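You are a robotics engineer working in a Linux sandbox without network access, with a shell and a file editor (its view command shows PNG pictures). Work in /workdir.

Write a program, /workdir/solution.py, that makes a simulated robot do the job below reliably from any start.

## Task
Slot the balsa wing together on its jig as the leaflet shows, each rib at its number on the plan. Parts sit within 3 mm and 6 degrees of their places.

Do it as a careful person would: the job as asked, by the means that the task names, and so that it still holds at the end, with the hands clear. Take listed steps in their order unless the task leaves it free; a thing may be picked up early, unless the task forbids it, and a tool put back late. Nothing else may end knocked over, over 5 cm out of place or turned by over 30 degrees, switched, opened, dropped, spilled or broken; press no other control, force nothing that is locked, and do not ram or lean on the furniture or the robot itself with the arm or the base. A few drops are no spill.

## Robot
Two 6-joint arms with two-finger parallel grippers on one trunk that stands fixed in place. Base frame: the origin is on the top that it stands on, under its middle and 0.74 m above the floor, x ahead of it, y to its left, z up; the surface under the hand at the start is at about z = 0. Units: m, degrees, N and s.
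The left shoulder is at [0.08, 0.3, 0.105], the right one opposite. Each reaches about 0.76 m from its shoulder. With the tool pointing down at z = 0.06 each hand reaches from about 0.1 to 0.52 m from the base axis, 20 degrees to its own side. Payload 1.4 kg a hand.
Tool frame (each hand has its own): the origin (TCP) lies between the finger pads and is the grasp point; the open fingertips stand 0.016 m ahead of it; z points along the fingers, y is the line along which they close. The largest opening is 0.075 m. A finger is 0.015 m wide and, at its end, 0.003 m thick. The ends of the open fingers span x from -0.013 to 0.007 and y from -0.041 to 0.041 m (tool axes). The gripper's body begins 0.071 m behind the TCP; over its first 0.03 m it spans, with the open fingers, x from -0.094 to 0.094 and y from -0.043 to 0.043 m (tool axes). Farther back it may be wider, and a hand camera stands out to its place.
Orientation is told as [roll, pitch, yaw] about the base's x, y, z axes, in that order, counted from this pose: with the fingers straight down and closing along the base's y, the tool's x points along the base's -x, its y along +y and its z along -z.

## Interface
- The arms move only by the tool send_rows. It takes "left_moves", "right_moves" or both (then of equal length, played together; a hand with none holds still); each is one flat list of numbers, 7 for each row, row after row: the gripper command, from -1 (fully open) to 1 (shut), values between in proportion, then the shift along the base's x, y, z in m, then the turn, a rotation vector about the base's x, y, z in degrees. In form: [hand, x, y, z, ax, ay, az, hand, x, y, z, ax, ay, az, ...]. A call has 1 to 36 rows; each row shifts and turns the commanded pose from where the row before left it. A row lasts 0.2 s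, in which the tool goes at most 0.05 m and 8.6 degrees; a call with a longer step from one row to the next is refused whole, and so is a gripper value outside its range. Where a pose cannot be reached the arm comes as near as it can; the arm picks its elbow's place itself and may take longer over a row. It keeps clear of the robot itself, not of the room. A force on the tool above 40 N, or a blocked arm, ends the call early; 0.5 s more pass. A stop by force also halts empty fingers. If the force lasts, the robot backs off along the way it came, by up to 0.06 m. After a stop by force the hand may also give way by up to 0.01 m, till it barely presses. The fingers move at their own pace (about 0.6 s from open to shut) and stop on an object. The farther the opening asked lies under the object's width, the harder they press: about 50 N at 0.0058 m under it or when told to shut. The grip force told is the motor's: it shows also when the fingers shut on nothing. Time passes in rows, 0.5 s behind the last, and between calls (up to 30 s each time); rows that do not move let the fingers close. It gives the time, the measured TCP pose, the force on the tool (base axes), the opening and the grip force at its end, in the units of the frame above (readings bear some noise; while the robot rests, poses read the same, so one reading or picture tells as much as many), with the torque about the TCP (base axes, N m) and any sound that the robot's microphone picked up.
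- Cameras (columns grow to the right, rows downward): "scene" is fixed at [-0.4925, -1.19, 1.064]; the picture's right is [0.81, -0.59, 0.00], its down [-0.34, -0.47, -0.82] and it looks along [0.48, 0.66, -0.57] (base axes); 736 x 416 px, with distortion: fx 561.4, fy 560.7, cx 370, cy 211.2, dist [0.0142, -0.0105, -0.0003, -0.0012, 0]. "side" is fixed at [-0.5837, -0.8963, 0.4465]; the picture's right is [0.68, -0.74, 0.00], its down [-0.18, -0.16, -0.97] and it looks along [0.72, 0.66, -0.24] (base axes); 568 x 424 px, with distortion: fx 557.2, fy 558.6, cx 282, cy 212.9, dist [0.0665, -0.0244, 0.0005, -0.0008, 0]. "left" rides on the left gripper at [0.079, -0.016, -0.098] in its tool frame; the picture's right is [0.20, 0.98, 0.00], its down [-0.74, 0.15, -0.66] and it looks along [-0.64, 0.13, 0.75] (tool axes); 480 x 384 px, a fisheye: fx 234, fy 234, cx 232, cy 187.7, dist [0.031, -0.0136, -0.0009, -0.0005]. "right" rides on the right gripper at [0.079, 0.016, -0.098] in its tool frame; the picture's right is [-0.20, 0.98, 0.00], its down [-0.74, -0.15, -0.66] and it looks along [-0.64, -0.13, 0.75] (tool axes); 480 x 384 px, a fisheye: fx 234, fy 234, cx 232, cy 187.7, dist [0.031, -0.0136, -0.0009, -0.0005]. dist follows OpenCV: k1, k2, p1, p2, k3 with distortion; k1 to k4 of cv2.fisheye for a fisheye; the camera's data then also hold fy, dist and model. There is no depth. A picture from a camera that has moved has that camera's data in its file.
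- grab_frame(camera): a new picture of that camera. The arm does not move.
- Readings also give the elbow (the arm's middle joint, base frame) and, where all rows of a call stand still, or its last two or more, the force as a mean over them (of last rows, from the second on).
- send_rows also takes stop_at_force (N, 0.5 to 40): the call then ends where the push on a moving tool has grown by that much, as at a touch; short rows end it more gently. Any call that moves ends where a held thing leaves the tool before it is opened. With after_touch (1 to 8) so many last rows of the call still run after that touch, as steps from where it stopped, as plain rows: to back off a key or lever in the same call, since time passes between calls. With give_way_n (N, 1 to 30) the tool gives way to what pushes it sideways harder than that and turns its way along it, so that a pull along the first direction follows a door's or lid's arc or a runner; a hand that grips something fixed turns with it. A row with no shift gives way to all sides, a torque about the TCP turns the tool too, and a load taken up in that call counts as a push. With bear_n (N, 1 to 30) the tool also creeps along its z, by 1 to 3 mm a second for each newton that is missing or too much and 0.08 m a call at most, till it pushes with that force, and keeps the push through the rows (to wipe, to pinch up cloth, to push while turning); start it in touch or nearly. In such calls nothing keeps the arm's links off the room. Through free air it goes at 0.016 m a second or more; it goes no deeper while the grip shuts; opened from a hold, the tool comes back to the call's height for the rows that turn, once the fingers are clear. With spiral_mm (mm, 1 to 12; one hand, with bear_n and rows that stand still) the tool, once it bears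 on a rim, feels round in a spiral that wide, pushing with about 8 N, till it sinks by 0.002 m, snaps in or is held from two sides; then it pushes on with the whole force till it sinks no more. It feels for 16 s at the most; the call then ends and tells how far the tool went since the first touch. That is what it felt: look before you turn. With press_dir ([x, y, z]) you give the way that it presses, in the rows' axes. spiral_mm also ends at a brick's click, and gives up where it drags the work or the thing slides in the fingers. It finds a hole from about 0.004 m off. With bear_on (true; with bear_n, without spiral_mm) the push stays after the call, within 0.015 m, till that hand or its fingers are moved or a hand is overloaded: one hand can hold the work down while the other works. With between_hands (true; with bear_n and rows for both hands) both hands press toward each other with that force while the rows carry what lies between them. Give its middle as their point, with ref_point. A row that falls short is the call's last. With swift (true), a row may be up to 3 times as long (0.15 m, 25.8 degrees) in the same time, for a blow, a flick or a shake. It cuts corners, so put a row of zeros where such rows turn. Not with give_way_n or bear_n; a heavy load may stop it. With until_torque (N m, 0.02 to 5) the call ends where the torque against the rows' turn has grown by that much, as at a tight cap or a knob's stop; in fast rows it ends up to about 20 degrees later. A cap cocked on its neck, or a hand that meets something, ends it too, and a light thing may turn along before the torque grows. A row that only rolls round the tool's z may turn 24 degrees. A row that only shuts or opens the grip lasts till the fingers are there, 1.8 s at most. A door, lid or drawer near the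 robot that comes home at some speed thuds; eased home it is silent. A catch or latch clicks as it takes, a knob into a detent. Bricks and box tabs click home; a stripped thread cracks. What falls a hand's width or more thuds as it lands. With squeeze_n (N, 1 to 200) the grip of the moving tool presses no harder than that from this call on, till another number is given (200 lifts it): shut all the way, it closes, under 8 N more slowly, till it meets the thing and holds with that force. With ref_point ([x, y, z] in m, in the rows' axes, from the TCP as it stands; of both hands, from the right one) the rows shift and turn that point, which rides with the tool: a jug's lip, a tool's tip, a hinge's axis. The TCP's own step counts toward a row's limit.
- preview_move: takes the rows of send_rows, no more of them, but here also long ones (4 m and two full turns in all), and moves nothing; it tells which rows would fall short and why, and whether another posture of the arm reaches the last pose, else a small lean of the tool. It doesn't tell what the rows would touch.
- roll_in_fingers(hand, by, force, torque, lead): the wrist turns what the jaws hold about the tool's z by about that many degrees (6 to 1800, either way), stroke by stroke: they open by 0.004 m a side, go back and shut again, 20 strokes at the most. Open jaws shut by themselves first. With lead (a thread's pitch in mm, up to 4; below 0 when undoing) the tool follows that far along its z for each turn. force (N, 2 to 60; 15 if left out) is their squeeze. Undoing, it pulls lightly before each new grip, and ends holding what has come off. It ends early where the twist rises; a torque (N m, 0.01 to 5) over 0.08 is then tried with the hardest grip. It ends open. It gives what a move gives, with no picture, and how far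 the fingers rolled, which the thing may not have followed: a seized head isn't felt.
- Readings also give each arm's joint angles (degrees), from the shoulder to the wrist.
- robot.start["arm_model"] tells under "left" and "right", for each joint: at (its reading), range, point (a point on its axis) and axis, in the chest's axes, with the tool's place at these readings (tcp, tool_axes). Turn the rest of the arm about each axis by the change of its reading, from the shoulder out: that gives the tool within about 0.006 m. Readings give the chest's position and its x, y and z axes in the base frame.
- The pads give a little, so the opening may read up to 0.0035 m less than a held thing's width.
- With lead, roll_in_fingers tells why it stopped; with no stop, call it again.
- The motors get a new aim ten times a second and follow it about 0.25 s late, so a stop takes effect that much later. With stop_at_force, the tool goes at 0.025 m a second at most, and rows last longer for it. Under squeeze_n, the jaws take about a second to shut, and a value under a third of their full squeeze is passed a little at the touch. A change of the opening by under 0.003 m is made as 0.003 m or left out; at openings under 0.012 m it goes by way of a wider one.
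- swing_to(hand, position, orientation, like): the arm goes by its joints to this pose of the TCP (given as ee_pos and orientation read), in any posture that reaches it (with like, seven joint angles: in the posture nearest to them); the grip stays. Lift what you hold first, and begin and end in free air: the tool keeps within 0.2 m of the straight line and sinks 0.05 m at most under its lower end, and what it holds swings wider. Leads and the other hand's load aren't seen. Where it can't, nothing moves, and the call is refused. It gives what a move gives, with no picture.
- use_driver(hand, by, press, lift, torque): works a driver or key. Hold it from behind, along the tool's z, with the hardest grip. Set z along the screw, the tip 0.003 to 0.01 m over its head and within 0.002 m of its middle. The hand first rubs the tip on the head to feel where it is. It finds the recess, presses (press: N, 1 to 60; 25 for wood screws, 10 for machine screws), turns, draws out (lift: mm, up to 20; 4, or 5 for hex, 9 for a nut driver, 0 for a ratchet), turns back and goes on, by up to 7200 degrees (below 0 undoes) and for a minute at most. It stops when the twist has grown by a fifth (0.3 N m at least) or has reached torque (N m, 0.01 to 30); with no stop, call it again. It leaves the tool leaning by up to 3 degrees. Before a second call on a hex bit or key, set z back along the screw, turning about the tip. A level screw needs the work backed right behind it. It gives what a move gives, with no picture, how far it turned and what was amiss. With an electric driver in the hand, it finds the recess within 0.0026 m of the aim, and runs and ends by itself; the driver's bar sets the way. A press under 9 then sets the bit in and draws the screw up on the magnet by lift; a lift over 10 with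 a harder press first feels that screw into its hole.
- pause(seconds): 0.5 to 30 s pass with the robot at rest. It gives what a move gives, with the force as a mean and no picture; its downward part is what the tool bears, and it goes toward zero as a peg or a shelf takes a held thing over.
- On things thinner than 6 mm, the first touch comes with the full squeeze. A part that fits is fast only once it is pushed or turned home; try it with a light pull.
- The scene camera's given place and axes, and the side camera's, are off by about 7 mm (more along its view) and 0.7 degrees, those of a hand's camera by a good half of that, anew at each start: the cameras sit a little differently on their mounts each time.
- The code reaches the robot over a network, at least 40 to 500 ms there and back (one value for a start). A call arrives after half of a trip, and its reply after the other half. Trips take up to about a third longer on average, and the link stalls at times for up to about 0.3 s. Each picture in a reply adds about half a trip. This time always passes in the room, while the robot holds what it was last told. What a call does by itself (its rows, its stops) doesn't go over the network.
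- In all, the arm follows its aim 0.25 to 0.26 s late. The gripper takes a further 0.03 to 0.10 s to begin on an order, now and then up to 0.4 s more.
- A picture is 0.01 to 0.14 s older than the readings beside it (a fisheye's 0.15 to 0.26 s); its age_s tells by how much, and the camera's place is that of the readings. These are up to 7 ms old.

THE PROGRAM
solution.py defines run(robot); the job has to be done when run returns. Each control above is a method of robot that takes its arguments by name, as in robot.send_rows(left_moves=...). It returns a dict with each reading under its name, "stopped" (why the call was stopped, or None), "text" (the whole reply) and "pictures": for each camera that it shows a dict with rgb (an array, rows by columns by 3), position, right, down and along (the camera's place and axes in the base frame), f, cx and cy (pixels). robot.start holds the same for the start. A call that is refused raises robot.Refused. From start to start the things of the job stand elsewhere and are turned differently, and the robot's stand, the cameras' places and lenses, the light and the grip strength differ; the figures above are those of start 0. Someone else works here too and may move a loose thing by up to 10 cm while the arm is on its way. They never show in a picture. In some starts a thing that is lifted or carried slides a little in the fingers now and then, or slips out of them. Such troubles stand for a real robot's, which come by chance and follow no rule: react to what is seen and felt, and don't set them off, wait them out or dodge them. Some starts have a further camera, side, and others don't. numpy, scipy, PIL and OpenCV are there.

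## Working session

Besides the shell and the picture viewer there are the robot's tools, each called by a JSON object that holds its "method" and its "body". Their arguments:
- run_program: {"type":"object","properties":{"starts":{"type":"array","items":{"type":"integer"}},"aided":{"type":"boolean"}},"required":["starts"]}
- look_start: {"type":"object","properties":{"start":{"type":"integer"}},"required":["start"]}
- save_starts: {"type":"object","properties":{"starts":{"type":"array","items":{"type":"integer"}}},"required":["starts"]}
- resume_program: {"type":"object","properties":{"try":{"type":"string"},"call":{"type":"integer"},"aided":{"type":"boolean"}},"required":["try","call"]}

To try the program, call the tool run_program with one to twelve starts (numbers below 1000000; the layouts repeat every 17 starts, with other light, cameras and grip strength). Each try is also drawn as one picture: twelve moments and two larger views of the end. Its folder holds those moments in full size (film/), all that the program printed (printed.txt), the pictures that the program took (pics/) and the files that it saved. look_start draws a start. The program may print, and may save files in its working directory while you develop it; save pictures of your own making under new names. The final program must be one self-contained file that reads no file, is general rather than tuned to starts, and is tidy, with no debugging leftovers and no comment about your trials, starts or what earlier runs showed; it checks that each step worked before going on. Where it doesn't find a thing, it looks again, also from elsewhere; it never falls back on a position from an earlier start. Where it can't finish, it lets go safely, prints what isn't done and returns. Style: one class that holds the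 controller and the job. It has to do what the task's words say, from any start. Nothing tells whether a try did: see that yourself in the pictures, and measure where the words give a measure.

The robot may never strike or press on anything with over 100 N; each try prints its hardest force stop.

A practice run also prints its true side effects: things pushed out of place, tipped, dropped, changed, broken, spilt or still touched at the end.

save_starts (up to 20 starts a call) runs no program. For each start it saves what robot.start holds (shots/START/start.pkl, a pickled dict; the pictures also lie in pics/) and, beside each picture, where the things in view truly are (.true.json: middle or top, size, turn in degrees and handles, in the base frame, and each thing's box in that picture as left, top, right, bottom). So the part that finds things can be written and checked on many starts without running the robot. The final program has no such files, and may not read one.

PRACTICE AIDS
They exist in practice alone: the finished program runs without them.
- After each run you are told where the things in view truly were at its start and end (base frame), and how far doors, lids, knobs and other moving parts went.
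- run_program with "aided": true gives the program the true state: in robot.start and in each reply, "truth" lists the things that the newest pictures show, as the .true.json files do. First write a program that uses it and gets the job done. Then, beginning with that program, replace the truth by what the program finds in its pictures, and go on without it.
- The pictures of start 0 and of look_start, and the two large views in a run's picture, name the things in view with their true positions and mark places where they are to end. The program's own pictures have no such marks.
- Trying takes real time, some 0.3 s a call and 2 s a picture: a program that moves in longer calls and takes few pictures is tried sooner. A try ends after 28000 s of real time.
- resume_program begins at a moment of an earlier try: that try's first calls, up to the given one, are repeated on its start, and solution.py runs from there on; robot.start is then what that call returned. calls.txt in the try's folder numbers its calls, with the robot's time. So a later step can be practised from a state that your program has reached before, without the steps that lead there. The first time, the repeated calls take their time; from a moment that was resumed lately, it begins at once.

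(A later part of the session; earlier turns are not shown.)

```bash
cd /workdir && sed -n 520,1010p src/d_builder.py
```

```text
        for rack in reversed(RACKS):
            views += self.find_rack(rack, views)
        for name in reversed(ORDER):
            if name not in self.things:
                self.find(name, views)
                x, y, _ = apply(self.where(name, "jig"), self.shapes[name].corners).T
                self.far_limit = max(self.far_limit, *(x + 0.02) * (abs(y) < LEAFLET_REACH - 0.05))

    # ---- choosing a grip

    def clashes(self, tools, gap, heights):
        """How deep (mm) the gripper would dig into what stands on the table at each of these poses."""
        hull = np.vstack([shape.samples["point"][::2] + [0, side * gap / 2, 0] for side, shape in self.fingers.items()])
        hull = np.vstack([hull[hull[:, 2] > -15 * MM], GRIPPER_BODY])
        points = hull @ np.swapaxes(tools[..., :3, :3], -1, -2) + tools[..., None, :3, 3]
        return (self.height_at(heights, points) - points[..., 2]).max(-1).clip(0) / MM

    def stance(self, name, tool=DOWN):
        """The stance of a part, upright or on a side, whose top faces a hand in this pose."""
        part, up = self.parts[name], -tool[:3, 2] @ self.where(name)[:3, :3]
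        return max([part, *part.sides], key=lambda stance: stance.on_floor[2, :3] @ up + 0.2 * (stance is part))

    def tightness(self, stance, tools, heights, openings):
        """The cost of each opening (the first axis) round a part: what the fingers meet as they shut, and how narrow it is.

        A wide part is tipped over by a finger that comes down on its edge, so it needs a wide opening the most.
        """
        clashes = np.maximum.accumulate([self.clashes(tools, stance.width + opening, heights) for opening in openings])
        return (clashes.T + (openings[-1] - openings) / MM * (1 if stance.wide else 0.2)).T

    def gap_for(self, name, tool, openings):
        stance, heights = self.stance(name, tool), cv2.dilate(self.obstacles(name), None, iterations=2)
        return stance.width + openings[self.tightness(stance, tool, heights, openings).argmin()]

    def grip_costs(self, stance, frames, heights, openings):
        """The cost of each hand and grip (the last two axes) for a part at each of these poses."""
        tools = (np.array(frames)[:, None] @ stance.grips).reshape(-1, 4, 4)
        high = tools.copy()
        high[:, 2, 3] += np.repeat([HEADROOM - apply(frame, stance.shape.corners)[:, 2].min() for frame in frames],
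                                   len(stance.grips)).clip(0)
        clashes = self.tightness(stance, tools, heights, openings).min(0)
        costs = np.array([self.effort(hand, tools) + self.effort(hand, high) + clashes for hand in HANDS])
        return np.swapaxes(costs.reshape(2, len(frames), -1), 0, 1) + stance.costs / 2

    def rests(self, name, heights):
        """Free places that bear a part level: on the jig's board, beside it and on the empty rib rack."""
        shape, found = self.shapes[name], []
        near, firm = cv2.dilate(heights, np.ones((21, 21), np.uint8)), cv2.erode(heights, np.ones((5, 5), np.uint8))
        places = [self.where("jig") @ shift(x * MM, y * MM) for x in (-33, 20, 70, 168, -92) for y in range(-120, 121, 40)]
        if not self.carried_by("rib rack"):
            places += [self.where("rib rack") @ shift(20 * MM, y * MM) for y in (-82, -16, 16, 82)]
        feet = np.array([arm.chain.points[0, :2] for arm in self.arms.values()])
        for place, yaw in product([place for place in places if norm(feet - place[:2, 3]).min() > 0.17], range(0, 360, 30)):
            frame = place @ turn(yaw=yaw) @ shift(*-shape.middle[:2])
            points = apply(frame, shape.samples["point"])
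            frame[2, 3] = self.height_at(near, points).max()
            borne = (shape.samples["point"] - shape.middle)[self.height_at(firm, points) > frame[2, 3] - MM]
            stance = np.minimum(borne.max(0, initial=0), -borne.min(0, initial=0)) / np.ptp(shape.corners, axis=0)
            if stance[:2].min() > 0.2 and points[:, 0].min() > NEAR_LIMIT:
                found.append(frame)
        return found

    def plan(self, name, failures):
        """A hand and a grip for a part, and where to set it down if no grip takes it to its seat in one go.

        A wide part that is to be set down first may be fetched with the fingers leaning across it, or by its rim.
        """
        part, heights = self.parts[name], self.obstacles(name)
        fetches = np.array(list(product((0, -9, 9, -18, 18), (0, 3))) if part.wide else [(0, 0)])
        offsets = np.array([shift(z=rise * MM) @ about_middle(part.shape, turn(roll=lean)) for lean, rise in fetches])
        here = self.grip_costs(part, self.where(name) @ offsets, cv2.dilate(heights, None, iterations=2), OPENINGS)
        here += (abs(fetches) @ [0.15, 0.4])[:, None, None] + failures * self.random.random(here.shape)
        there = self.grip_costs(part, [self.where("jig") @ part.seat @ part.way[-1]], heights, np.array([-2 * MM]))[0]
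        costs, rest = here[:1] + there, None
        rests = self.rests(name, heights) if costs.min() > DETOUR else []
        if rests:
            between, onward = self.grip_costs(part, rests, heights, OPENINGS[-1:]), there
            for _ in range(2):
                by_rest = between + (between + onward).min((1, 2), keepdims=True) + DETOUR
                onward = np.minimum(there, by_rest.min(0) + DETOUR)
            totals = (here.min(0) + by_rest).min((1, 2))
            if totals.min() < costs.min():
                costs, rest = here + between[totals.argmin()], rests[totals.argmin()]
        if costs.min() > 40:
            self.lose(name, f"no grip reaches the {name}")
        fetch, hand, grip = np.unravel_index(costs.argmin(), costs.shape)
        self.say('plan', name, HANDS[hand], 'grip', grip, 'fetch', fetches[fetch], round(costs.min(), 1), 'direct', round((here[0] + there).min(), 1), None if rest is None else (rest[:3, 3] * 1e3, round(np.arctan2(rest[1, 0], rest[0, 0]) / DEG)))
        return HANDS[hand], offsets[fetch] @ part.grips[grip], rest

    # ---- handling a part

    def watch(self, hand, name):
        """Look, and make sure of a part; it may have slid in the fingers or been moved."""
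        part, held = self.parts[name], self.things[name].parent == hand
        change = part_doubt(part, *(SLIDE if held else SHOVE)) + part_doubt(part, (0, 0, 0), (part.width / (12 * MM), 0, 0))
        self.loosen(name, change / 25)
        view = self.look(hand)
        for share in (1, 9, 0):
            if name in self.carried_by(other_hand(hand)) or self.shows(view, name, min(share, 1) * change):
                return view
            self.loosen(name, share * change)
            self.track(self.track(view))
        self.lose(name, f"the {name} isn't where it was")

    def steer(self, hand, name, aim, tolerance):
        """Settle, look and correct till the fingertips, and the line that they pinch, lie close to aim().

        Where they touch down a little early, they stay that much higher.
        """
        arm, line, rise = self.arms[hand], np.array([[-0.07, 0, FINGERTIP], [0.07, 0, FINGERTIP]]), np.eye(4)
        for gain in (0.8, 0.6, 0.5, 0.4, 0.4):
            tool = rise @ aim()
            if self.spare(hand, tool)[0] < 1.5:
                raise RuntimeError(f"the {hand} arm doesn't reach where the {name} needs it")
            self.settle(hand, tool)
            if self.bearing(hand) > 4.5:
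                rise = shift(z=base_step(aim(), self.where(hand))[2] + 0.5 * MM)
            else:
                arm.trim += gain * (base_step(self.read_tool(hand), arm.command) - arm.trim).clip(-TRIM_STEP, TRIM_STEP)
            if rise[2, 3] > 5 * MM:
                raise RuntimeError(f"the {hand} hand has come down on something")
            self.watch(hand, name)
            self.say('   steer', mmdeg(base_step(tool, self.where(hand))), 'aim', mmdeg(base_step(tool, aim())), 'trim', mmdeg(arm.trim), self.bearing(hand))
            if norm(apply(tool, line) - apply(aim(), line)).max() > 25 * MM:
                raise RuntimeError(f"the {name} has moved")
            miss = norm((apply(self.where(hand), line) - apply(rise @ aim(), line)) * [1, 1, 0.6]).max()
            if miss < tolerance:
                break
        if miss > 2.5 * tolerance:
            raise RuntimeError(f"the {hand} hand doesn't get to where the {name} needs it")

    def holds(self, hand, name):
        """Whether the fingers have stopped at a part's width."""
        width, gap = self.stance(name, self.where(hand)).width, self.reading[f"{hand}_finger_gap"]
        return self.arms[hand].gap == 0 and abs(gap - width) < 1.8 * MM + 0.1 * width

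    def pinch(self, hand, name):
        """Shut the fingers gently on a part between them, which squares it to them.

        A plain stick's sides look alike, so it is the width felt that tells how it lies.
        """
        arm, part, seen = self.arms[hand], self.parts[name], self.stance(name, self.where(hand))
        for arm.gap in (seen.width + 1.5 * MM, 0):
            self.send(hand, [], rest=4, squeeze_n=SQUEEZE)
        self.say('   gap', self.reading[hand + '_finger_gap'] / MM)
        stance = min([seen] + [part, *part.sides] * part.plain,
                     key=lambda stance: abs(stance.width - PADS_GIVE - self.reading[f"{hand}_finger_gap"]))
        self.things[name].frame = self.things[name].frame @ about_middle(part.shape, spin(part.along, stance.roll - seen.roll))
        if not self.holds(hand, name):
            self.lose(name, f"the fingers haven't got the {name}")
        frame = self.where(name, hand)
        across = frame[:3, abs(frame[1, :3]).argmax()]
        twist = np.cross(across, [0, np.sign(across[1]), 0]) * [0.5 if stance.wide else 1, 1, 1]
        frame = moved(shift(z=FINGERTIP), np.r_[0, 0, 0, twist]) @ shift(z=-FINGERTIP) @ frame
        frame[1, 3] = -frame[1, 2] * part.shape.middle[2]
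        self.believe(name, hand, frame, part_doubt(part, (0.7, 0.3, 0.5), (0.5 + abs(twist[0]) / DEG / 2, 0.3, 0.3)))
        if stance is not seen:
            raise RuntimeError(f"the {name} has another side up than it seemed")

    def grasp(self, hand, name, grip):
        """Steer the fingers round a part, with a halt just above it where room is scarce, and shut them."""
        def aim(height=0):
            return shift(z=height) @ self.where(name) @ grip

        self.arms[hand].gap = self.gap_for(name, aim(), OPENINGS)
        self.travel(hand, aim())
        self.steer(hand, name, lambda: self.raised(hand, aim()), 5 * MM)
        if self.arms[hand].gap < self.stance(name, aim()).width + OPENINGS[-1]:
            self.steer(hand, name, lambda: aim(13 * MM), 1.6 * MM)
        self.steer(hand, name, aim, 1.6 * MM)
        self.pinch(hand, name)

    def lift(self, hand, name):
        tool = self.where(hand)
        self.send(hand, self.commands_for(hand, [shift(z=z * MM) @ tool for z in range(2, 22, 3)], 0.5), rest=0)
        self.move(hand, self.raised(hand, tool), speed=0.5, rest=0)
        if not self.holds(hand, name):
            raise RuntimeError(f"the {name} has left the fingers")

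    def plan_handover(self, name):
        """For a part on its side: the hand that picks it up, its grip, the other's grip and the part's pose between them."""
        part, side, options = self.parts[name], self.stance(name), []
        here = self.grip_costs(side, [self.where(name)], cv2.dilate(self.obstacles(name), None, iterations=2), OPENINGS)[0]
        apart = abs(np.subtract.outer(*((stance.grips @ shift(-8 * MM))[:, part.along, 3] for stance in (side, part))))
        crowding = np.where(apart > 35 * MM, (4 - apart / (20 * MM)).clip(0), np.inf)
        for yaw in (-30, 30, 150, 210):
            meeting = MEETING @ turn(yaw=yaw + 90 * part.along) @ spin(part.along, side.roll / 2) @ shift(*-part.shape.middle)
            giver = int(meeting[1, 2] > 0)
            costs = crowding + np.add.outer(self.effort(HANDS[giver], meeting @ side.grips) + here[giver],
                                            self.effort(HANDS[1 - giver], meeting @ part.grips) + part.costs)
            give, take = np.unravel_index(costs.argmin(), costs.shape)
            options.append((costs.min(), HANDS[giver], side.grips[give], part.grips[take], meeting))
            self.say('handover', yaw, HANDS[giver], give, take, round(costs.min(), 1), round(here[giver][give], 1), round(apart[give, take], 3))
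        cost, *choice = min(options, key=lambda option: option[0])
        if cost > 40:
            self.lose(name, f"no grip reaches the {name} as it lies")
        return choice

    def stand_up(self, name):
        """Pick up a part that lies on its side and pass it to the other hand, which takes it by its top."""
        giver, give, take, meeting = self.plan_handover(name)
        taker = other_hand(giver)
        self.grasp(giver, name, give)
        self.lift(giver, name)
        self.travel(giver, meeting @ give)
        self.steer(giver, name, lambda: meeting @ inverse(self.things[name].frame), 5 * MM)
        try:
            self.arms[taker].gap = self.parts[name].width + 2 * OPENINGS[-1]
            self.move(taker, meeting @ take @ shift(z=-0.12), meeting @ take @ shift(z=-0.04))
            for back, tolerance in ((25 * MM, 4 * MM), (0, 2 * MM)):
                self.steer(taker, name, lambda: self.where(name) @ take @ shift(z=-back), tolerance)
            self.pinch(taker, name)
        finally:
            free = giver if self.carried_by(taker) else taker
            self.arms[free].gap = self.stance(name, self.where(free)).width + OPENINGS[-1]
            self.send(free, [], rest=4)
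            self.move(free, self.where(free) @ shift(z=-0.12), speed=0.3)

    def follow(self, hand, name, descent, level, wiggle=0):
        """Go to a level on a held part's way and learn from the sideways lag. Gives the height and the lag."""
        reach, rows = self.parts[name].length / 2, 32 if wiggle else 6
        tools = np.array(descent.way[::-1]) @ inverse(self.things[name].frame)
        steps = base_step(np.broadcast_to(tools[0], tools.shape), tools)

        def on_way(height):
            step = np.array([np.interp(height, steps[:, 2], column) for column in steps.T])
            return np.r_[step[:2], height, step[3:]] + descent.probe

        phases = np.linspace(0, np.pi, rows)[:, None]
        sways = wiggle * (2 * np.sin(phases)).clip(0, 1) * np.sin(phases * [10, 8, 0, 0, 0, 6]) * [1, 1, 0, 0, 0, 1.5 / reach]
        path = [moved(tools[0], on_way(height) + descent.lean + sway)
                for height, sway in zip(np.interp(range(rows), [-1, 2], [descent.level, level]), sways)]
        self.send(hand, self.commands_for(hand, path, (np.arange(rows)[::-1] / 4).clip(0, 0.6)), rest=0)
        step = base_step(tools[0], self.where(hand))
        lag = on_way(max(level, step[2] - MM)) - step
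        descent.level, descent.lean = level, (descent.lean + 0.5 * lag).clip(-LEAN, LEAN)
        self.say('     down', round(level / MM, 1), mmdeg(step), 'lean', mmdeg(descent.lean)[[0, 1, 5]], 'W' * bool(wiggle), self.bearing(hand))
        return step[2], norm(lag[:2]) + abs(lag[5]) * reach

    def sink(self, hand, name, descent, height):
        """Let a held part down a little at a time till it bears on something. Gives the height at which it does."""
        stalls = 0
        while stalls < (1 if height < MM else 2 if self.bearing(hand) > 3.5 else 4) and height > -3 * MM:
            earlier = height
            height = self.follow(hand, name, descent, height - (3.3 + 1.5 * stalls) * MM)[0]
            stalls = stalls + 1 if earlier - height < 0.6 * MM or self.bearing(hand) > 7 else 0
        return height

    def work_in(self, hand, name, descent, height, wiggle):
        """Wiggle a part under a light push, so that its notches find their mates, and let it down farther."""
        return self.sink(hand, name, descent, self.follow(hand, name, descent, height - 2 * MM, wiggle)[0])

    def ease(self, hand, name, descent, height):
        """Take the push off a part that is down. A plain stick is then slid up to the root stop."""
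        self.follow(hand, name, descent, height - 0.5 * MM)
        if self.parts[name].plain and self.near_seat(name) and height < 4 * MM:
            tool, rootward, slide = self.where(hand), self.where("jig")[:3, 1], 5.5 * MM - self.parts[name].way[-1][1, 3]
            path = [pose(rootward * min(far * MM, slide)) @ tool for far in range(1, 12)]
            self.send(hand, self.commands_for(hand, path, 0.5), rest=0)
            self.say('   slid', mmdeg(base_step(tool, self.where(hand))), self.reading[hand + '_contact_force'])

    def lower(self, hand, name, way, attempts):
        """Bring a held part down along its way. Where it stays on a rim: lift it, look, and try a little aside."""
        part = self.parts[name]

        def start():
            return way[0] @ inverse(self.things[name].frame)

        self.travel(hand, start())
        self.loosen(name, part_doubt(part, (3, 0, 0.3), (0, 0.3, 0)))
        before = self.things[name].frame
        self.watch(hand, name)
        self.say('   held', mmdeg(own_step(before, self.things[name].frame)))
        self.steer(hand, name, start, 2 * MM)
        descent = Record(way=way, level=way[0][2, 3] - way[-1][2, 3], lean=np.zeros(6), probe=np.zeros(6))
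        for attempt in range(1, attempts + 1):
            for _ in range(3):
                height, lag = self.follow(hand, name, descent, descent.level - 0.7 * MM)
                if lag < 0.9 * MM:
                    break
            height = self.sink(hand, name, descent, height)
            if attempts > 1 and height > 1.2 * MM:
                height = self.work_in(hand, name, descent, height, min(1.6 + 0.6 * attempt, 3.4) * MM)
            self.say('   lowered', round(height / MM, 1), 'probe', mmdeg(descent.probe)[[0, 1, 5]], 'part', mmdeg(own_step(way[-1], self.where(name))), 'in hand', mmdeg(own_step(before, self.things[name].frame)))
            if height < (1.8 + 0.7 * attempt) * MM or attempt == attempts:
                break
            descent.lean /= 2
            self.follow(hand, name, descent, height + 4.5 * MM)
            self.loosen(name, part_doubt(part, (0.3, 0, 0.3), (0, 0.7, 0)))
            self.watch(hand, name)
            descent.probe = self.random.normal(size=6) * [1, 1, 0, 0, 0, 2 / part.length] * 0.2 * MM * attempt
        self.ease(hand, name, descent, height)

    def press_home(self, hand, name):
        """Work a part that stuck on its way into the seat straight down."""
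        seat = self.where("jig") @ self.parts[name].seat
        way = [shift(z=20 * MM) @ seat, seat]
        step = base_step(seat @ inverse(self.things[name].frame), self.where(hand))
        descent = Record(way=way, level=step[2], lean=np.zeros(6), probe=step * [1, 1, 0, 0, 0, 1])
        height = self.sink(hand, name, descent, step[2])
        descent.probe = np.zeros(6)
        for wiggle in (2.2 * MM, 3.4 * MM):
            height = self.work_in(hand, name, descent, height, wiggle) if height > 1.2 * MM else height
        self.ease(hand, name, descent, height)

    def touch(self, name):
        """Bring shut fingers down to a part's top, so that it will go along with them. Gives the hand."""
        part = self.parts[name]
        grips = shift(z=2 * part.shape.middle[2] - apply(part.grips[0], [-3 * MM, 0, FINGERTIP])[2]) @ part.grips
        costs = [self.effort(hand, self.where("jig") @ part.seat @ grips) + part.costs for hand in HANDS]
        hand, grip = np.unravel_index(np.argmin(costs), np.shape(costs))
        hand, grip = HANDS[hand], grips[grip]

        def aim(height):
            frame, top = self.where(name), shift(*part.shape.middle * [1, 1, 2])
            return shift(z=height) @ levelled(frame @ top) @ inverse(top) @ grip

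        self.arms[hand].gap = 3 * MM
        self.travel(hand, aim(0))
        self.steer(hand, name, lambda: aim(8 * MM), 1.6 * MM)
        self.believe(name, hand, inverse(grip), doubt(1, 1))
        return hand

    def give_up_hold(self, hand, name):
        """Set the fingers to open a little, for the next part may be close, and expect the part to settle."""
        part, frame = self.parts[name], self.where(name, "jig")
        if self.near_seat(name) and norm(own_step(part.seat @ part.way[-1], frame)[[part.across, 2]]) < 3 * MM:
            frame = part.seat
        tilts = 1 + part.width / (6 * MM), 7 * MM / part.length / DEG, 0.5
        self.believe(name, "jig", frame, part_doubt(part, (2, 1, 1.5), tilts))
        openings = OPENINGS[:1] if name == "tip block" and self.near_seat(name) else OPENINGS[1:-1]
        self.arms[hand].gap = self.gap_for(name, self.where(hand), openings)

    def release(self, hand, name):
        """Take the strain off the arm, open, and draw the fingers out along their length."""
        tool = self.where(hand)
        self.send(hand, self.commands_for(hand, [tool]), rest=0)
        self.give_up_hold(hand, name)
        self.send(hand, [], rest=3)
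        self.move(hand, tool @ shift(z=-20 * MM), speed=0.15, rest=0)
        self.move(hand, self.raised(hand, self.where(hand)), rest=0)

    def recover(self, hand):
        """After trouble: let go of what is in its notches or isn't truly held, rise, and come to rest in free air."""
        arm = self.arms[hand]
        for name in self.carried_by(hand):
            if self.near_seat(name, 8 * MM):
                self.give_up_hold(hand, name)
            elif not self.holds(hand, name):
                self.forget(name)
        if arm.gap == 0 and not self.carried_by(hand):
            arm.gap = min(FULL_GAP, self.reading[f"{hand}_finger_gap"] + OPENINGS[-1])
        for _ in range(3):
            try:
                self.send(hand, [], rest=3)
                self.move(hand, self.raised(hand, self.where(hand)), speed=0.3)
                self.settle(hand, shift(z=15 * MM) @ self.in_lane(hand, self.raised(hand, self.where(hand))))
                arm.command, arm.trim = self.read_tool(hand), np.zeros(6)
                return
            except self.troubles as trouble:
                print(trouble)

    def near_seat(self, name, limit=12 * MM):
        """Whether all of a part's middle line lies this close to its place in the seat."""
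        part = self.parts[name]
        misses = norm(apply(self.where(name, "jig") - part.seat, part.spine)) if name in self.things else np.inf
        return np.max(misses) < limit + part.width / 4

    def seated(self, name):
        """Whether a part lies in its seat; close to it, the notches rule out what a view leaves open sideways."""
        part = self.parts[name]
        if part.plain and self.where(name, "jig")[1, 1] + self.where(name, "stick rack")[1, 1] / 2 < 0:
            self.believe(name, None, self.where(name) @ about_middle(part.shape, turn(yaw=180)), doubt(1, 0.5))
        frame, slopes = self.relate(name, "jig")
        step, covariance, guided = own_step(part.seat, frame), slopes @ self.covariance @ slopes.T, [part.across, 5]
        notched = step - covariance[:, guided] @ np.linalg.solve(covariance[np.ix_(guided, guided)], step[guided])
        free, notched = (norm(s[:3] + np.cross(s[3:], part.shape.corners)).max() for s in (step, notched))
        self.say('state', name, mmdeg(step), round(free / MM, 1), round(notched / MM, 1), 'truth', self.truly(name))
        return free < 6 * MM and min(free, notched) < 2.6 * MM

    def carry(self, hand, name, rest):
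        """Take a held part to its seat, or to a rest; after trouble, once more if it is still held."""
        part = self.parts[name]
        for last in (False, True):
            try:
                if rest is None:
                    return self.lower(hand, name, self.where("jig") @ part.seat @ part.way, 6)
                return self.lower(hand, name, [shift(z=8 * MM) @ rest, rest], 1)
            except self.troubles as trouble:
                self.say('TROUBLE', trouble)
                self.recover(hand)
                if last or not self.carried_by(hand):
                    raise

    def put_down(self, hand):
        """Set what a hand still holds on the nearest free place, or else on the flat end of the stick rack."""
        for name in self.carried_by(hand):
            grip = self.stance(name, self.where(hand)).on_floor @ inverse(self.things[name].frame)
            rests = self.rests(name, self.obstacles(name)) or [self.where("stick rack") @ STICK_BERTHS[2]]
            tools = np.array(rests) @ grip
            distances = norm(tools[:, :3, 3] - self.where(hand)[:3, 3])
            tool = tools[(self.spare(hand, tools)[0].clip(max=10) - 10 * distances).argmax()]
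            self.travel(hand, tool)
            for height in np.arange(20, -5, -3) * MM:
                self.move(hand, shift(z=height) @ tool, speed=0.2, rest=0)
                if self.bearing(hand) > 4:
                    break
            self.release(hand, name)

    def check(self, name):
        """Look at a part; where it is near its seat but doesn't seem to be in it, look from elsewhere too.

        A notched stick that isn't in may be the wrong way round, so its pose is then found anew.
        """
        views = [self.watch(self.inspect(name), name)]
        if self.near_seat(name) and not self.seated(name):
            views.append(self.watch(self.inspect(name, afresh=True), name))
            if name in ORDER[:3] and not self.seated(name):
                self.find(name, views)

    def fit(self, name):
        """Bring a part into its seat from wherever it is, unless a look shows it there.

        One that has stuck on its way in is pressed home, and if that doesn't help, taken out and put in anew.
        """
        part, pressed, failures = self.parts[name], False, 0
        for _ in range(12):
            try:
                for hand in HANDS:
                    self.put_down(hand)
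                if name not in self.things:
                    self.find(name)
                if self.things[name].parent == "jig" or self.near_seat(name):
                    self.check(name)
                if self.seated(name):
                    self.believe(name, "jig", part.seat, part_doubt(part, *PLAY))
                    return
                if self.stance(name) is not part:
                    self.stand_up(name)
                    continue
                built_in = any(map(self.near_seat, ORDER[ORDER.index(name) + 1:]))
                hemmed_in = name == "tip block" and self.where(name, "jig")[2, 1] < 0.15
                pressed = self.near_seat(name) and (built_in or hemmed_in or not pressed)
                if pressed and name == "tip block":
                    hand = self.touch(name)
                else:
                    hand, grip, rest = self.plan(name, failures)
                    self.grasp(hand, name, grip)
                if pressed:
                    self.press_home(hand, name)
                else:
                    self.lift(hand, name)
                    self.carry(hand, name, rest)
                self.release(hand, name)
            except self.troubles as trouble:
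                self.say('TROUBLE', trouble)
                print(trouble)
                failures += 1
                for hand in HANDS:
                    if not self.arms[hand].parked:
                        self.recover(hand)
        raise LookupError(f"the {name} doesn't go into its seat")

    def run(self):
        """Fit the parts in the leaflet's order, and go over them all once more."""
        left_to_do = list(ORDER)
        try:
            self.survey()
            while left_to_do:
                self.fit(left_to_do[0])
                left_to_do.pop(0)
            for name in ORDER[1:-1]:
                self.fit(name)
            print("The wing is slotted together.")
        except (LookupError, *self.troubles) as trouble:
            print(f"Not done, for {trouble}. Left to fit: {', '.join(left_to_do) or 'nothing'}.")
        for hand in HANDS:
            try:
                self.put_down(hand)
                self.park(hand)
            except self.troubles as trouble:
                print(trouble)


def mmdeg(s): return np.asarray(s) / np.repeat([MM, DEG], 3)


def run(robot):
    WingBuilder(robot).run()
```

```bash
cd /workdir && ls runs | tail -8; ls runs/033* | head -30; cat tools/pt.py; cat tools/pr.py; cat /tmp/r608.py
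```

```text
033_start607
033_start608
033_start609
033_start610
033_start611
034_start611
035_start611
036_start611
runs/033_start600:
calls.txt
film
film.png
pics
printed.txt
solution.py

runs/033_start601:
calls.txt
film
film.png
pics
printed.txt
solution.py

runs/033_start602:
calls.txt
film
film.png
pics
printed.txt
solution.py

runs/033_start603:
calls.txt
film
film.png
pics
printed.txt
# montage of a self-contained run's pictures by time: run start t0 t1 [step] [scale]
import sys,glob,os,cv2,numpy as np
run,st,t0,t1=sys.argv[1:5]; step=int(sys.argv[5]) if len(sys.argv)>5 else 1; k=float(sys.argv[6]) if len(sys.argv)>6 else 1
d=f'/workdir/runs/{int(run):03d}_start{st}'; G=[l.split() for l in open(d+'/calls.txt') if 'grab' in l]
F=sorted((f for f in glob.glob(d+'/pics/*.png') if '/000_' not in f),key=lambda f:int(os.path.basename(f).split('_')[0])); print(len(G),len(F))
I=[]
for g,f in [x for x in zip(G,F) if float(t0)<=float(x[0][1])<=float(t1)][::step]:
    im=cv2.resize(np.ascontiguousarray(cv2.imread(f)[:300][::-1,::-1]),None,fx=k,fy=k,interpolation=cv2.INTER_AREA if k<1 else cv2.INTER_CUBIC); cv2.putText(im,f'{g[0]} {g[1]}s {os.path.basename(f)[:-4]}',(3,14),0,.5,(0,255,255),1); I.append(im)
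c=int(1940//I[0].shape[1]); print(len(I)); I+=[I[0]*0]*(-len(I)%c); cv2.imwrite('/workdir/v/m.png',np.vstack([np.hstack(I[i:i+c]) for i in range(0,len(I),c)]))
# picture-only replay of a self-contained run, with robot.start taken from a logged run or from shots/
import sys,re,json,io; sys.path[:0]=['/workdir/dev','/workdir/tools']
from debug import *
class Pics:
    Refused=ValueError; truth={}
    def __init__(s,run,st):
        f=glob.glob(f'/workdir/runs/*_start{st}/log.pkl')
        s.start=pickle.load(open(f[0],'rb'))['r'] if f else pickle.load(open(f'/workdir/shots/{st}/start.pkl','rb'))
        s.files=sorted((f for f in glob.glob(f'/workdir/runs/{run:03d}_start{st}/pics/*.png') if '/000_' not in f),key=lambda f:int(os.path.basename(f).split('_')[0])); s.n=0
    def dump(s,e): pass
def builder(run,st):
    R=Pics(run,st); b=Dbg(R); b.send=lambda *a,**k:None; b.reading=dict(b.reading)
    def snap(hand=None):
        f=next(f for f in R.files if int(os.path.basename(f).split('_')[0])>R.n); n,h=os.path.basename(f)[:-4].split('_'); R.n=int(n)
        p=json.load(open(f[:-3]+'json')); p['rgb']=R.rgb=cv2.imread(f)[...,::-1].copy()
        T=camera_pose(p)@inverse(b.arms[h].mount); b.reading[h+'_ee_pos']=T[:3,3]; b.reading[h+'_orientation']=Rotation.from_matrix((T@DOWN)[:3,:3]).as_euler('xyz',degrees=True)
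        b.note_joints(h); b.note_joints(h)
        v=make_view(p,b.arms[h].lens); v.hand,v.gap,v.camera,v.fits=h,b.arms[hand or h].gap,b.where(h+' camera'),{}
        return v
    b.snap=snap
    return b,R
import sys; sys.path[:0]=['/workdir/dev','/workdir/tools']
from pr import *
b,R=builder(33,int(sys.argv[1])); b.survey()
for n in ('jig','stick rack','rear spar','main spar'): print(n,b.where(n,'jig')[:3,3]*1e3,b.where(n)[:3,3]*1e3)
print(mmdeg(own_step(RACKS['stick rack']['rear spar'],b.where('rear spar','stick rack'))))
print(b.where('left foot'))
pickle.dump((snapshot(b),R.n),open(f'/tmp/s{sys.argv[1]}.pkl','wb'))
```

```bash
cd /workdir && sed -n 1,246p src/b_shapes.py
```

```text
# ------------------------------------------------------------------ shapes

COLOURS = dict(mat=(0.50, 0.50, 0.50), paper=(1.0, 1.0, 1.0), board=(0.45, 0.30, 0.20),
               blue=(0.27, 0.46, 0.72), steel=(0.68, 0.68, 0.66), rack=(0.30, 0.30, 0.31),
               balsa=(1.05, 0.90, 0.62), ply=(0.98, 0.74, 0.48), beech=(0.95, 0.72, 0.45),
               walnut=(0.60, 0.39, 0.28), cedar=(0.86, 0.49, 0.33), finger=(0.26, 0.26, 0.26))
BOARD = 12
REAR = 46
SWEEP = 0.1125
STATIONS = range(160, -161, -40)
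POSTS = (140, -100)
PINS = [(94.85 + SWEEP * y, y) for y in (100, -140)]
FINGERTIP = 16 * MM


def ring(u, v, radius, count):
    return [(u + radius * np.cos(a), v + radius * np.sin(a)) for a in np.arange(count) * 2 * np.pi / count]


def notch(at, half, rim, floor, chamfer=1.5):
    """A chamfered notch of an outline; half is negative where the outline runs backward."""
    wide, knee = half + np.sign(half) * chamfer, rim + np.sign(floor - rim) * chamfer
    return [(at - wide, rim), (at - half, knee), (at - half, floor),
            (at + half, floor), (at + half, knee), (at + wide, rim)]


def loft(colour, *pairs):
    """A solid between two loops; further pairs of loops are holes through it."""
    return Record(colour=colour, sides=colour, pairs=pairs)


def prism(colour, axis, span, *loops):
    return loft(colour, *[[np.insert(np.array(loop, float), axis, end, 1) for end in span] for loop in loops])


def box(colour, x, y, z):
    return prism(colour, 2, z, [(x[0], y[0]), (x[1], y[0]), (x[1], y[1]), (x[0], y[1])])


def make_shape(solids, lines=()):
    """Faces, edges and sample points of solids. Lines (start, end, half spacing) are printed on the first one."""
    loops, colours, edges = [], [], []
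    for solid in solids:
        cap, hull = len(loops), ConvexHull(np.vstack(solid.pairs[0])).equations
        for hole, pair in enumerate(solid.pairs):
            low, high = np.array(pair, float) * MM
            if (np.cross(low, np.roll(low, -1, 0)).sum(0) @ (high - low).mean(0) > 0) == bool(hole):
                low, high = low[::-1], high[::-1]
            if not hole:
                loops += [low[::-1], high]
                colours += [COLOURS[solid.colour]] * 2
            first = len(loops)
            for i in range(len(low)):
                loops.append(np.array([low[i - 1], low[i], high[i], high[i - 1]]))
                recess = -(hull @ [*loops[-1].mean(0) / MM, 1]).max()
                colours.append(np.multiply(COLOURS[solid.sides], max(1 - 0.11 * recess, 0.55)))
                edges += [(low[i - 1], low[i], (cap, first + i), 0), (high[i - 1], high[i], (cap + 1, first + i), 0),
                          (low[i], high[i], (first + i, first + (i + 1) % len(low)), 0)]
    edges += [(np.array(a) * MM, np.array(b) * MM, (1, 1), half * MM) for a, b, half in lines]
    starts, ends, faces, halves = map(np.array, zip(*edges))
    normals = np.array([unit(np.cross(p - p[0], np.roll(p, -1, 0) - p[0]).sum(0)) for p in loops])
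    runs, lengths, printed = ends - starts, norm(ends - starts), faces[:, 0] == faces[:, 1]
    red, green, blue = np.log(colours[0])
    shape = Record(loops=loops, normals=normals, centres=np.array([p.mean(0) for p in loops]), corners=starts,
                   middle=(starts.min(0) + starts.max(0)) / 2, colours=np.array(colours),
                   hue=(red - green) / max(red - blue, 0.1), sheen=np.zeros((len(loops), 1)))

    counts = np.ceil(lengths / (6 * MM)).astype(int) * ~printed
    edge, index = spread(counts)
    share = ((index[:, None] + [0, 1]) / counts[edge, None])[..., None]
    shape.pieces, shape.piece_faces = starts[edge, None] * (1 - share) + ends[edge, None] * share, faces[edge]

    counts = np.ceil(lengths / np.where(lengths > 30 * MM, 4 * MM, 2 * MM) - 0.3).astype(int).clip(1)
    edge, index = spread(counts)
    along = runs[edge] / (counts[edge, None] + 0.4)
    shape.sample_faces = faces[edge]
    shape.sharp = ((normals[faces[:, 0]] * normals[faces[:, 1]]).sum(1) < 0.85)[edge]
    shape.samples = dict(point=starts[edge] + along * (index[:, None] + 0.7), along=along, printed=printed[edge],
                         across=np.cross(unit(along), [0, 0, 1]) * halves[edge, None],
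                         stretch=edge * 20 + index // 10)
    return shape


def jig_shape():
    board = box("paper", (-59.75, 135.35), (-211.5, 191.7), (0, BOARD))
    board.sides = "board"
    solids = [board, box("blue", (-37.9, 61.9), (168.7, 179.8), (BOARD, BOARD + 22)),
              box("blue", (2, 27.9), (-202.9, -194.8), (BOARD, BOARD + 5.9))]
    for y, (x, gap) in product(POSTS, ((0, 2.8), (REAR, 2.3))):
        post = ((gap, 0), (9, 0), (9, 8.1), (gap + 1.5, 8.1), (gap, 6.6))
        solids.append(box("steel", (x - gap, x + gap), (y - 1.5, y + 1.5), (BOARD, BOARD + 3.5)))
        solids += [prism("blue", 1, (y - 5, y + 5), [(x + side * u, BOARD + v) for u, v in post]) for side in (-1, 1)]
    for pin in PINS:
        rings = [[(*p, BOARD + z) for p in ring(*pin, radius, 12)] for z, radius in ((0, 2.5), (9, 2.5), (11, 1.5))]
        solids += [loft("steel", rings[:2]), loft("steel", rings[1:])]
    lines = [((-37, y, BOARD), (86 + SWEEP * y, y, BOARD), 1.55) for y in STATIONS[:-1]]
    lines += [((x, 167, BOARD), (x, -160, BOARD), half) for x, half in ((0, 2.55), (REAR, 2.05), (-31.28, 4.05))]
    lines += [((x + 160 * SWEEP, 160, BOARD), (x - 160 * SWEEP, -160, BOARD), 0) for x in (81.84, 104.02)]
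    return make_shape(solids, lines)


def rib_rack_shape():
    ends = [-149] + [33 * slot + side for slot in range(-4, 5) for side in (-1.9, 1.9)] + [149]
    rails = [box("blue", (x - 4.7, x + 4.7), y, (6, 13.5)) for x in (-20, 60) for y in zip(ends[::2], ends[1::2])]
    return make_shape([box("rack", (-38, 71.5), (-148.5, 148.5), (0, 6))] + rails)


def stick_rack_shape():
    solids = [box("rack", (74, 94), (-97.2, 87.2), (0, 3.6))]
    for y in (95, -105):
        solids.append(box("rack", (-13.8, 182), (y - 7.8, y + 7.8), (0, 12)))
        for (x, gap), side in product(((0, 3), (32, 2.5), (64, 4.5), (98, 3.5)), (-1, 1)):
            solids.append(box("blue", (x + side * gap, x + side * (gap + 5.6)), (y - 5.8, y + 5.8), (12, 15.6)))
    return make_shape(solids)


def spar_shape(colour, width, height, floor):
    outline = [(-175, 0)] + [p for y in sorted(POSTS) for p in notch(y, 1.8, 0, 4)] + [(168, 0), (168, height)]
    outline += [p for y in STATIONS for p in notch(y, -1.75, height, floor)] + [(-175, height)]
    return make_shape([prism(colour, 0, (-width / 2, width / 2), outline)])


def trailing_edge_shape():
    outline = [(104, -162), (104, 168), (81.85, 168)]
    for y in STATIONS:
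        outline += [(81.85, y + 2.2), (87.75, y + 2.2), (87.75, max(y - 2.2, -161.9)), (81.85, y - 2.2)]
    outline = [(x + SWEEP * y, y) for x, y in outline[:-1]]
    flat = inverse(TRAILING_EDGE)[:2]
    loops = [np.array(loop) @ flat[:, :2].T + flat[:, 3] / MM for loop in [outline] + [ring(*p, 2.8, 8) for p in PINS]]
    return make_shape([prism("balsa", 2, (0, 7.1), *loops)])


def rib_tail(number):
    return 109.5 - 4.5 * number


def rib_shape(number):
    tail = rib_tail(number)
    outline = [(-38, 4.5), (-35, 0)] + notch(0, 2.8, 0, 7.2) + notch(REAR, 2.4, 0, 5.8) + [(tail, 0)]
    outline += [(tail * share, z) for share, z in ((1, 7), (0.8, 12.2), (0.6, 16.7), (0.4, 20.5), (0.2, 23.2))]
    outline += notch(0, -3.35, 24, 16.3, 1.7)
    outline += [(-12, 22.7), (-20, 19.7), (-26.9, 15), (-26.9, 3.3), (-35.5, 3.3), (-35.5, 8), (-38, 8)]
    shape = make_shape([prism("ply", 1, (-1.5, 1.5), outline, ring(-14.7, 9.9, 3.3, 8), ring(33.9, 9.9, 3.3, 8))])
    shape.sheen[:2] = 0.27
    return shape


def tip_shape():
    outline = [(-36.5, 15)]
    for x, half in ((0, 3), (REAR, 2.5)):
        outline += [(x - half, 15), (x - half, 1.9), (x + half, 1.9), (x + half, 15)]
    outline += [(85, 15), (83.5, 10.5), (78, -0.3), (60.1, -10.2), (36.8, -15.2), (12.4, -16.2), (-9.9, -13.3),
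                (-24.9, -6.4), (-34.7, 4.6)]
    return make_shape([prism("balsa", 2, (0, 16), outline)])


def finger_shape(side):
    """One finger in the tool's axes, with the gripper shut."""
    stations = ((16, -5.9, -0.1, 2.92), (-11.1, -29.3, 0.63, 7.72), (-53.3, -68.7, 3.73, 25.4), (-61, -90, 3.73, 25.4))
    loops = [[(x, side * y, z) for x, y in ((6.5, inner), (6.5, outer), (far, outer), (far, inner))]
             for z, far, inner, outer in stations]
    return make_shape([loft("finger", pair) for pair in zip(loops, loops[1:])])


TRAILING_EDGE = shift(93 * MM) @ turn(yaw=-np.arctan(SWEEP) / DEG)
STICKS = ("main spar", "rear spar", "trailing edge", "dowel", "top spar")
RIBS = tuple(f"rib {number}" for number in range(1, 10))
ORDER = STICKS[:3] + RIBS + ("tip block",) + STICKS[3:]
RIB_SLOTS = [shift(0, 33 * MM * slot, 6 * MM) for slot in range(-4, 5)]
STICK_BERTHS = [shift(x * MM, y * MM, 12 * MM) for x, y in ((0, 0), (32, 0), (150.4, -5.1), (64, -8), (98, -8))]
RACKS = {"stick rack": dict(zip(STICKS, STICK_BERTHS)), "rib rack": dict(zip(RIBS, RIB_SLOTS))}


def about_middle(shape, change):
    return shift(*shape.middle) @ change @ shift(*-shape.middle)


def rolled(shape, angle):
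    """A shape's pose on the floor when it has rolled by an angle about its length."""
    frame = about_middle(shape, spin(np.ptp(shape.corners, axis=0).argmax(), angle))
    return shift(z=-apply(frame, shape.corners)[:, 2].min()) @ frame


def make_stance(shape, angle, width, holds):
    """How a part is pinched across its width when it has rolled by an angle.

    Each hold (best first) is a place along the part and the fingertips' height above the floor.
    """
    size, frame, grips, costs = np.ptp(shape.corners, axis=0), rolled(shape, angle), [], []
    for (place, height), flip, pitch in product(holds, (0, 180), range(-40, 41, 10)):
        tip = np.eye(3)[size.argmax()] * place + [0, 0, height + 8 * abs(np.sin(pitch * DEG)) * (width > 3)]
        grips.append(pose(tip * MM) @ turn(0, pitch, flip - 90 * size.argmax()) @ DOWN @ shift(3 * MM, 0, -FINGERTIP))
        costs.append(25 * ((place - holds[0][0]) * MM / size.max()) ** 2 + (pitch / 20) ** 2)
    return Record(shape=shape, roll=angle, on_floor=frame, width=width * MM, wide=width > 25,
                  grips=inverse(frame) @ np.array(grips), costs=np.array(costs))


def make_part(shape, seat, width, holds, way, plain=False):
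    """A part, upright, with its seat on the jig, the way into it and its stances on either side.

    The way lists its poses in the seat's axes, beginning in free air. A plain stick goes in either way round, and only
    the root stop tells its place lengthwise.
    """
    size, upright = np.ptp(shape.corners, axis=0), make_stance(shape, 0, width, holds)
    along, side_height = int(size.argmax()), max(0.5, width / 2 - 2)
    side_holds = [(place, side_height) for place in ((-20, 20, -60, 60) if along else (-18,))]
    return Record(**vars(upright), seat=shift(z=BOARD * MM) @ seat, length=size.max(), along=along, across=1 - along,
                  spine=shape.middle + np.outer(np.linspace(-0.5, 0.5, 21), np.eye(3)[along] * size), way=way, plain=plain,
                  sides=[make_stance(shape, angle, size[2] / MM, side_holds) for angle in (-90, 90)])


def make_parts():
    def way(*places):
        return [shift(0, y * MM, z * MM) for y, z in places]

    def bays(height):
        return [(y, height) for y in (-20, 20, -60, 60)]

    dowel = make_shape([prism("beech", 1, (-162, 168), ring(0, 4, 3.97, 16))])
    top_spar = make_shape([box("cedar", (-2.95, 2.95), (-162, 168), (0, 8))])
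    past_stop = way((-5, 16), (1, 11), (0.8, 3), (0, 0))
    heel_first = [frame @ shift(0.5 * MM, -16.2 * MM) @ turn(roll=17) @ shift(y=16.2 * MM)
                  for frame in way((-0.5, 17), (0.6, 7), (1.2, 0))]
    nose_first = [shift(z=z * MM) @ turn(pitch=pitch) for z, pitch in ((19, -1.5), (4, -1.5), (0, 0))]
    root_first = [shift(x * MM, y * MM, z * MM) @ turn(roll=roll)
                  for x, y, z, roll in ((-0.7, -4, 24, -3), (-0.7, -4, 18, -3), (-0.7, 4, 13, -3), (0, 3, 0, 0))]
    parts = {
        "main spar": make_part(spar_shape("walnut", 5, 14.1, 7.1), shift(), 5, bays(4), past_stop),
        "rear spar": make_part(spar_shape("balsa", 4, 11.1, 5.5), shift(REAR * MM), 4, bays(3), past_stop),
        "trailing edge": make_part(trailing_edge_shape(), TRAILING_EDGE, 22, bays(1.8), way((0, 16), (0, 0))),
        "tip block": make_part(tip_shape(), shift(y=-178 * MM), 31, [(21, 9.5)], heel_first),
        "dowel": make_part(dowel, shift(-31.25 * MM, 0, 3.3 * MM), 8, bays(0), root_first, plain=True),
        "top spar": make_part(top_spar, shift(z=16.3 * MM), 6, bays(1), way((-4, 14), (-3.5, 0)), plain=True)}
    for number, (name, y) in enumerate(zip(RIBS, STATIONS), 1):
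        holds = [(21, 10), (rib_tail(number) - 30, 6)]
        parts[name] = make_part(rib_shape(number), shift(y=y * MM), 3, holds[:1 + (number == 1)], nose_first)
    parts["dowel"].sides = []
    return parts


def part_doubt(part, millimetres, degrees):
    """Like doubt, about a part's middle, with the axes named in this order: along the part, across it, up."""
    order, middle = [part.along, part.across, 2], adjoint(shift(*part.shape.middle))
    return middle @ doubt(np.array(millimetres)[order], np.array(degrees)[order]) @ middle.T
```

```bash
cd /workdir && cat runs/033_start611/printed.txt; wc -l runs/033_start611/calls.txt; tail -3 runs/033_start611/calls.txt | cut -c1-200; grep -n grab runs/033_start611/calls.txt | awk '{print $2}' | tr '\n' ' ' | cut -c1-2500
```

```text
the left arm stopped: stopped in row 16 (left hand): the held thing left the tool; the commanded pose is now the measured one
the rib 9 isn't where it was
the fingers haven't got the rib 9
the fingers haven't got the rib 9
the fingers haven't got the rib 9
the fingers haven't got the rib 9
the fingers haven't got the rib 9
the fingers haven't got the rib 9
the fingers haven't got the rib 9
Not done, for the rib 9 isn't to be seen. Left to fit: nothing.
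1347 runs/033_start611/calls.txt
1345 3517.5 s send_rows
1346 3517.8 s grab_frame
1347 3520.3 s send_rows
6.2 13.8 17.8 21.6 26.6 31.3 34.7 39.5 46.1 52.5 56.2 60.0 65.0 69.8 73.0 77.6 86.8 91.4 95.2 109.4 114.6 126.4 149.2 173.4 187.7 193.4 205.2 210.5 240.8 250.0 255.4 287.4 292.5 295.9 300.8 307.6 312.6 316.1 321.0 357.8 362.7 366.0 370.6 378.0 382.5 385.6 390.1 430.2 444.8 450.2 461.0 466.4 493.1 502.0 507.5 521.4 526.9 531.8 567.7 582.5 587.9 599.0 605.0 626.5 640.8 646.4 658.4 663.6 692.6 709.3 715.0 725.7 731.4 754.5 771.2 776.8 789.1 794.4 832.9 849.8 855.3 867.2 872.7 897.8 911.7 917.2 929.3 934.5 965.7 982.0 987.4 1000.0 1005.2 1046.0 1060.5 1066.1 1078.8 1084.3 1089.3 1094.5 1128.5 1138.1 1143.7 1148.6 1153.3 1165.4 1170.8 1175.6 1199.3 1213.0 1218.5 1230.9 1236.1 1268.1 1283.3 1289.0 1301.4 1306.8 1336.8 1351.5 1357.0 1369.6 1374.9 1409.0 1423.5 1429.0 1441.4 1446.7 1478.9 1487.9 1494.3 1499.2 1510.5 1516.5 1544.3 1552.0 1557.5 1570.6 1576.5 1609.8 1624.2 1629.5 1634.4 1639.3 1644.1 1648.9 1662.2 1667.4 1702.6 1711.7 1717.1 1730.5 1735.6 1767.3 1794.9 1834.2 1869.4 1877.0 1886.4 1891.8 1941.7 1945.1 1949.9 1954.8 1957.8 1960.8 1964.9 1967.8 1970.8 1973.6 1976.4 1979.3 1996.0 2001.0 2004.4 2009.2 2016.1 2021.0 2024.4 2029.2 2066.1 2070.5 2073.8 2078.6 2085.3 2090.5 2093.9 2098.0 2134.2 2146.8 2152.6 2156.3 2160.9 2167.3 2172.2 2176.0 2180.2 2217.2 2221.2 2225.2 2229.7 2237.2 2241.5 2245.1 2249.9 2282.4 2299.8 2305.3 2326.0 2330.8 2334.1 2338.8 2345.7 2350.7 2354.0 2358.8 2392.7 2396.9 2403.9 2422.7 2428.0 2449.1 2454.0 2457.3 2462.1 2468.8 2473.9 2477.1 2481.9 2518.2 2538.8 2543.9 2549.0 2554.0 2574.4 2579.4 2582.7 2587.4 2594.2 2599.2 2602.4 2607.2 2638.9 2644.0 2647.1 2652.1 2658.5 2663.0 2666.0 2670.9 2703.5 2712.2 2717.3 2722.4 2727.3 2732.2 2737.0 2742.0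 2762.3 2767.2 2770.4 2775.2 2782.0 2787.0 2790.3 2795.2 2827.4 2841.2 2846.6 2851.5 2876.4 2881.4 2884.6 2889.4 2896.2 2901.0 2904.4 2909.1 2943.1 2957.7 2963.0 2968.0 2973.1 2977.9 2982.9 3007.5 3012.6 3015.8 3020.9 3027.7 3032.7 3036.0 3040.8 3077.7 3081.6 3085.1 3090.5 3097.3 3101.3 3104.2 3109.1 3143.4 3163.8 3168.9 3173.9 3178.9 3200.5 3205.5 3208.9 3213.7 3220.5 3225.7 3229.0 3233.8 3270.7 3275.6 3278.8 3283.4 3290.4 3295.2 3298.6 3303.2 3338.7 3343.3 3346.9 3351.8 3358.5 3363.0 3366.6 3370.2 3404.1 3413.7 3418.7 3422.3 3427.3 3433.9 3439.0 3442.6 3447.9 3484.3 3489.2 3492.9 3497.0 3504.1 3509.0 3512.6 3517.8 
```

View /workdir/runs/033_start611/film.png

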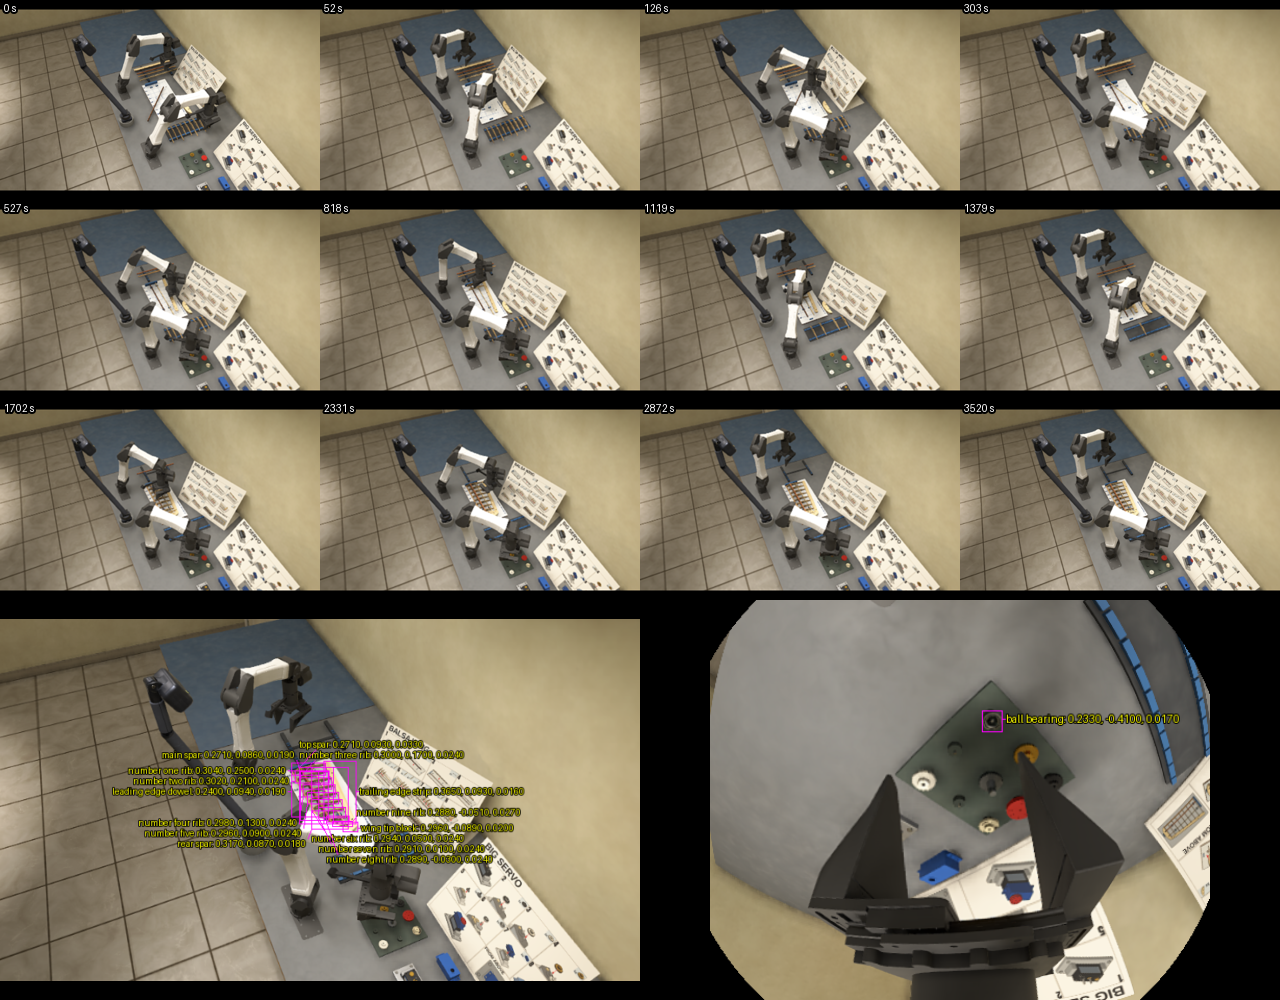

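```bash
cd /workdir && python tools/pt.py 33 611 1400 1580 1 1
```

```text
347 347
16
```

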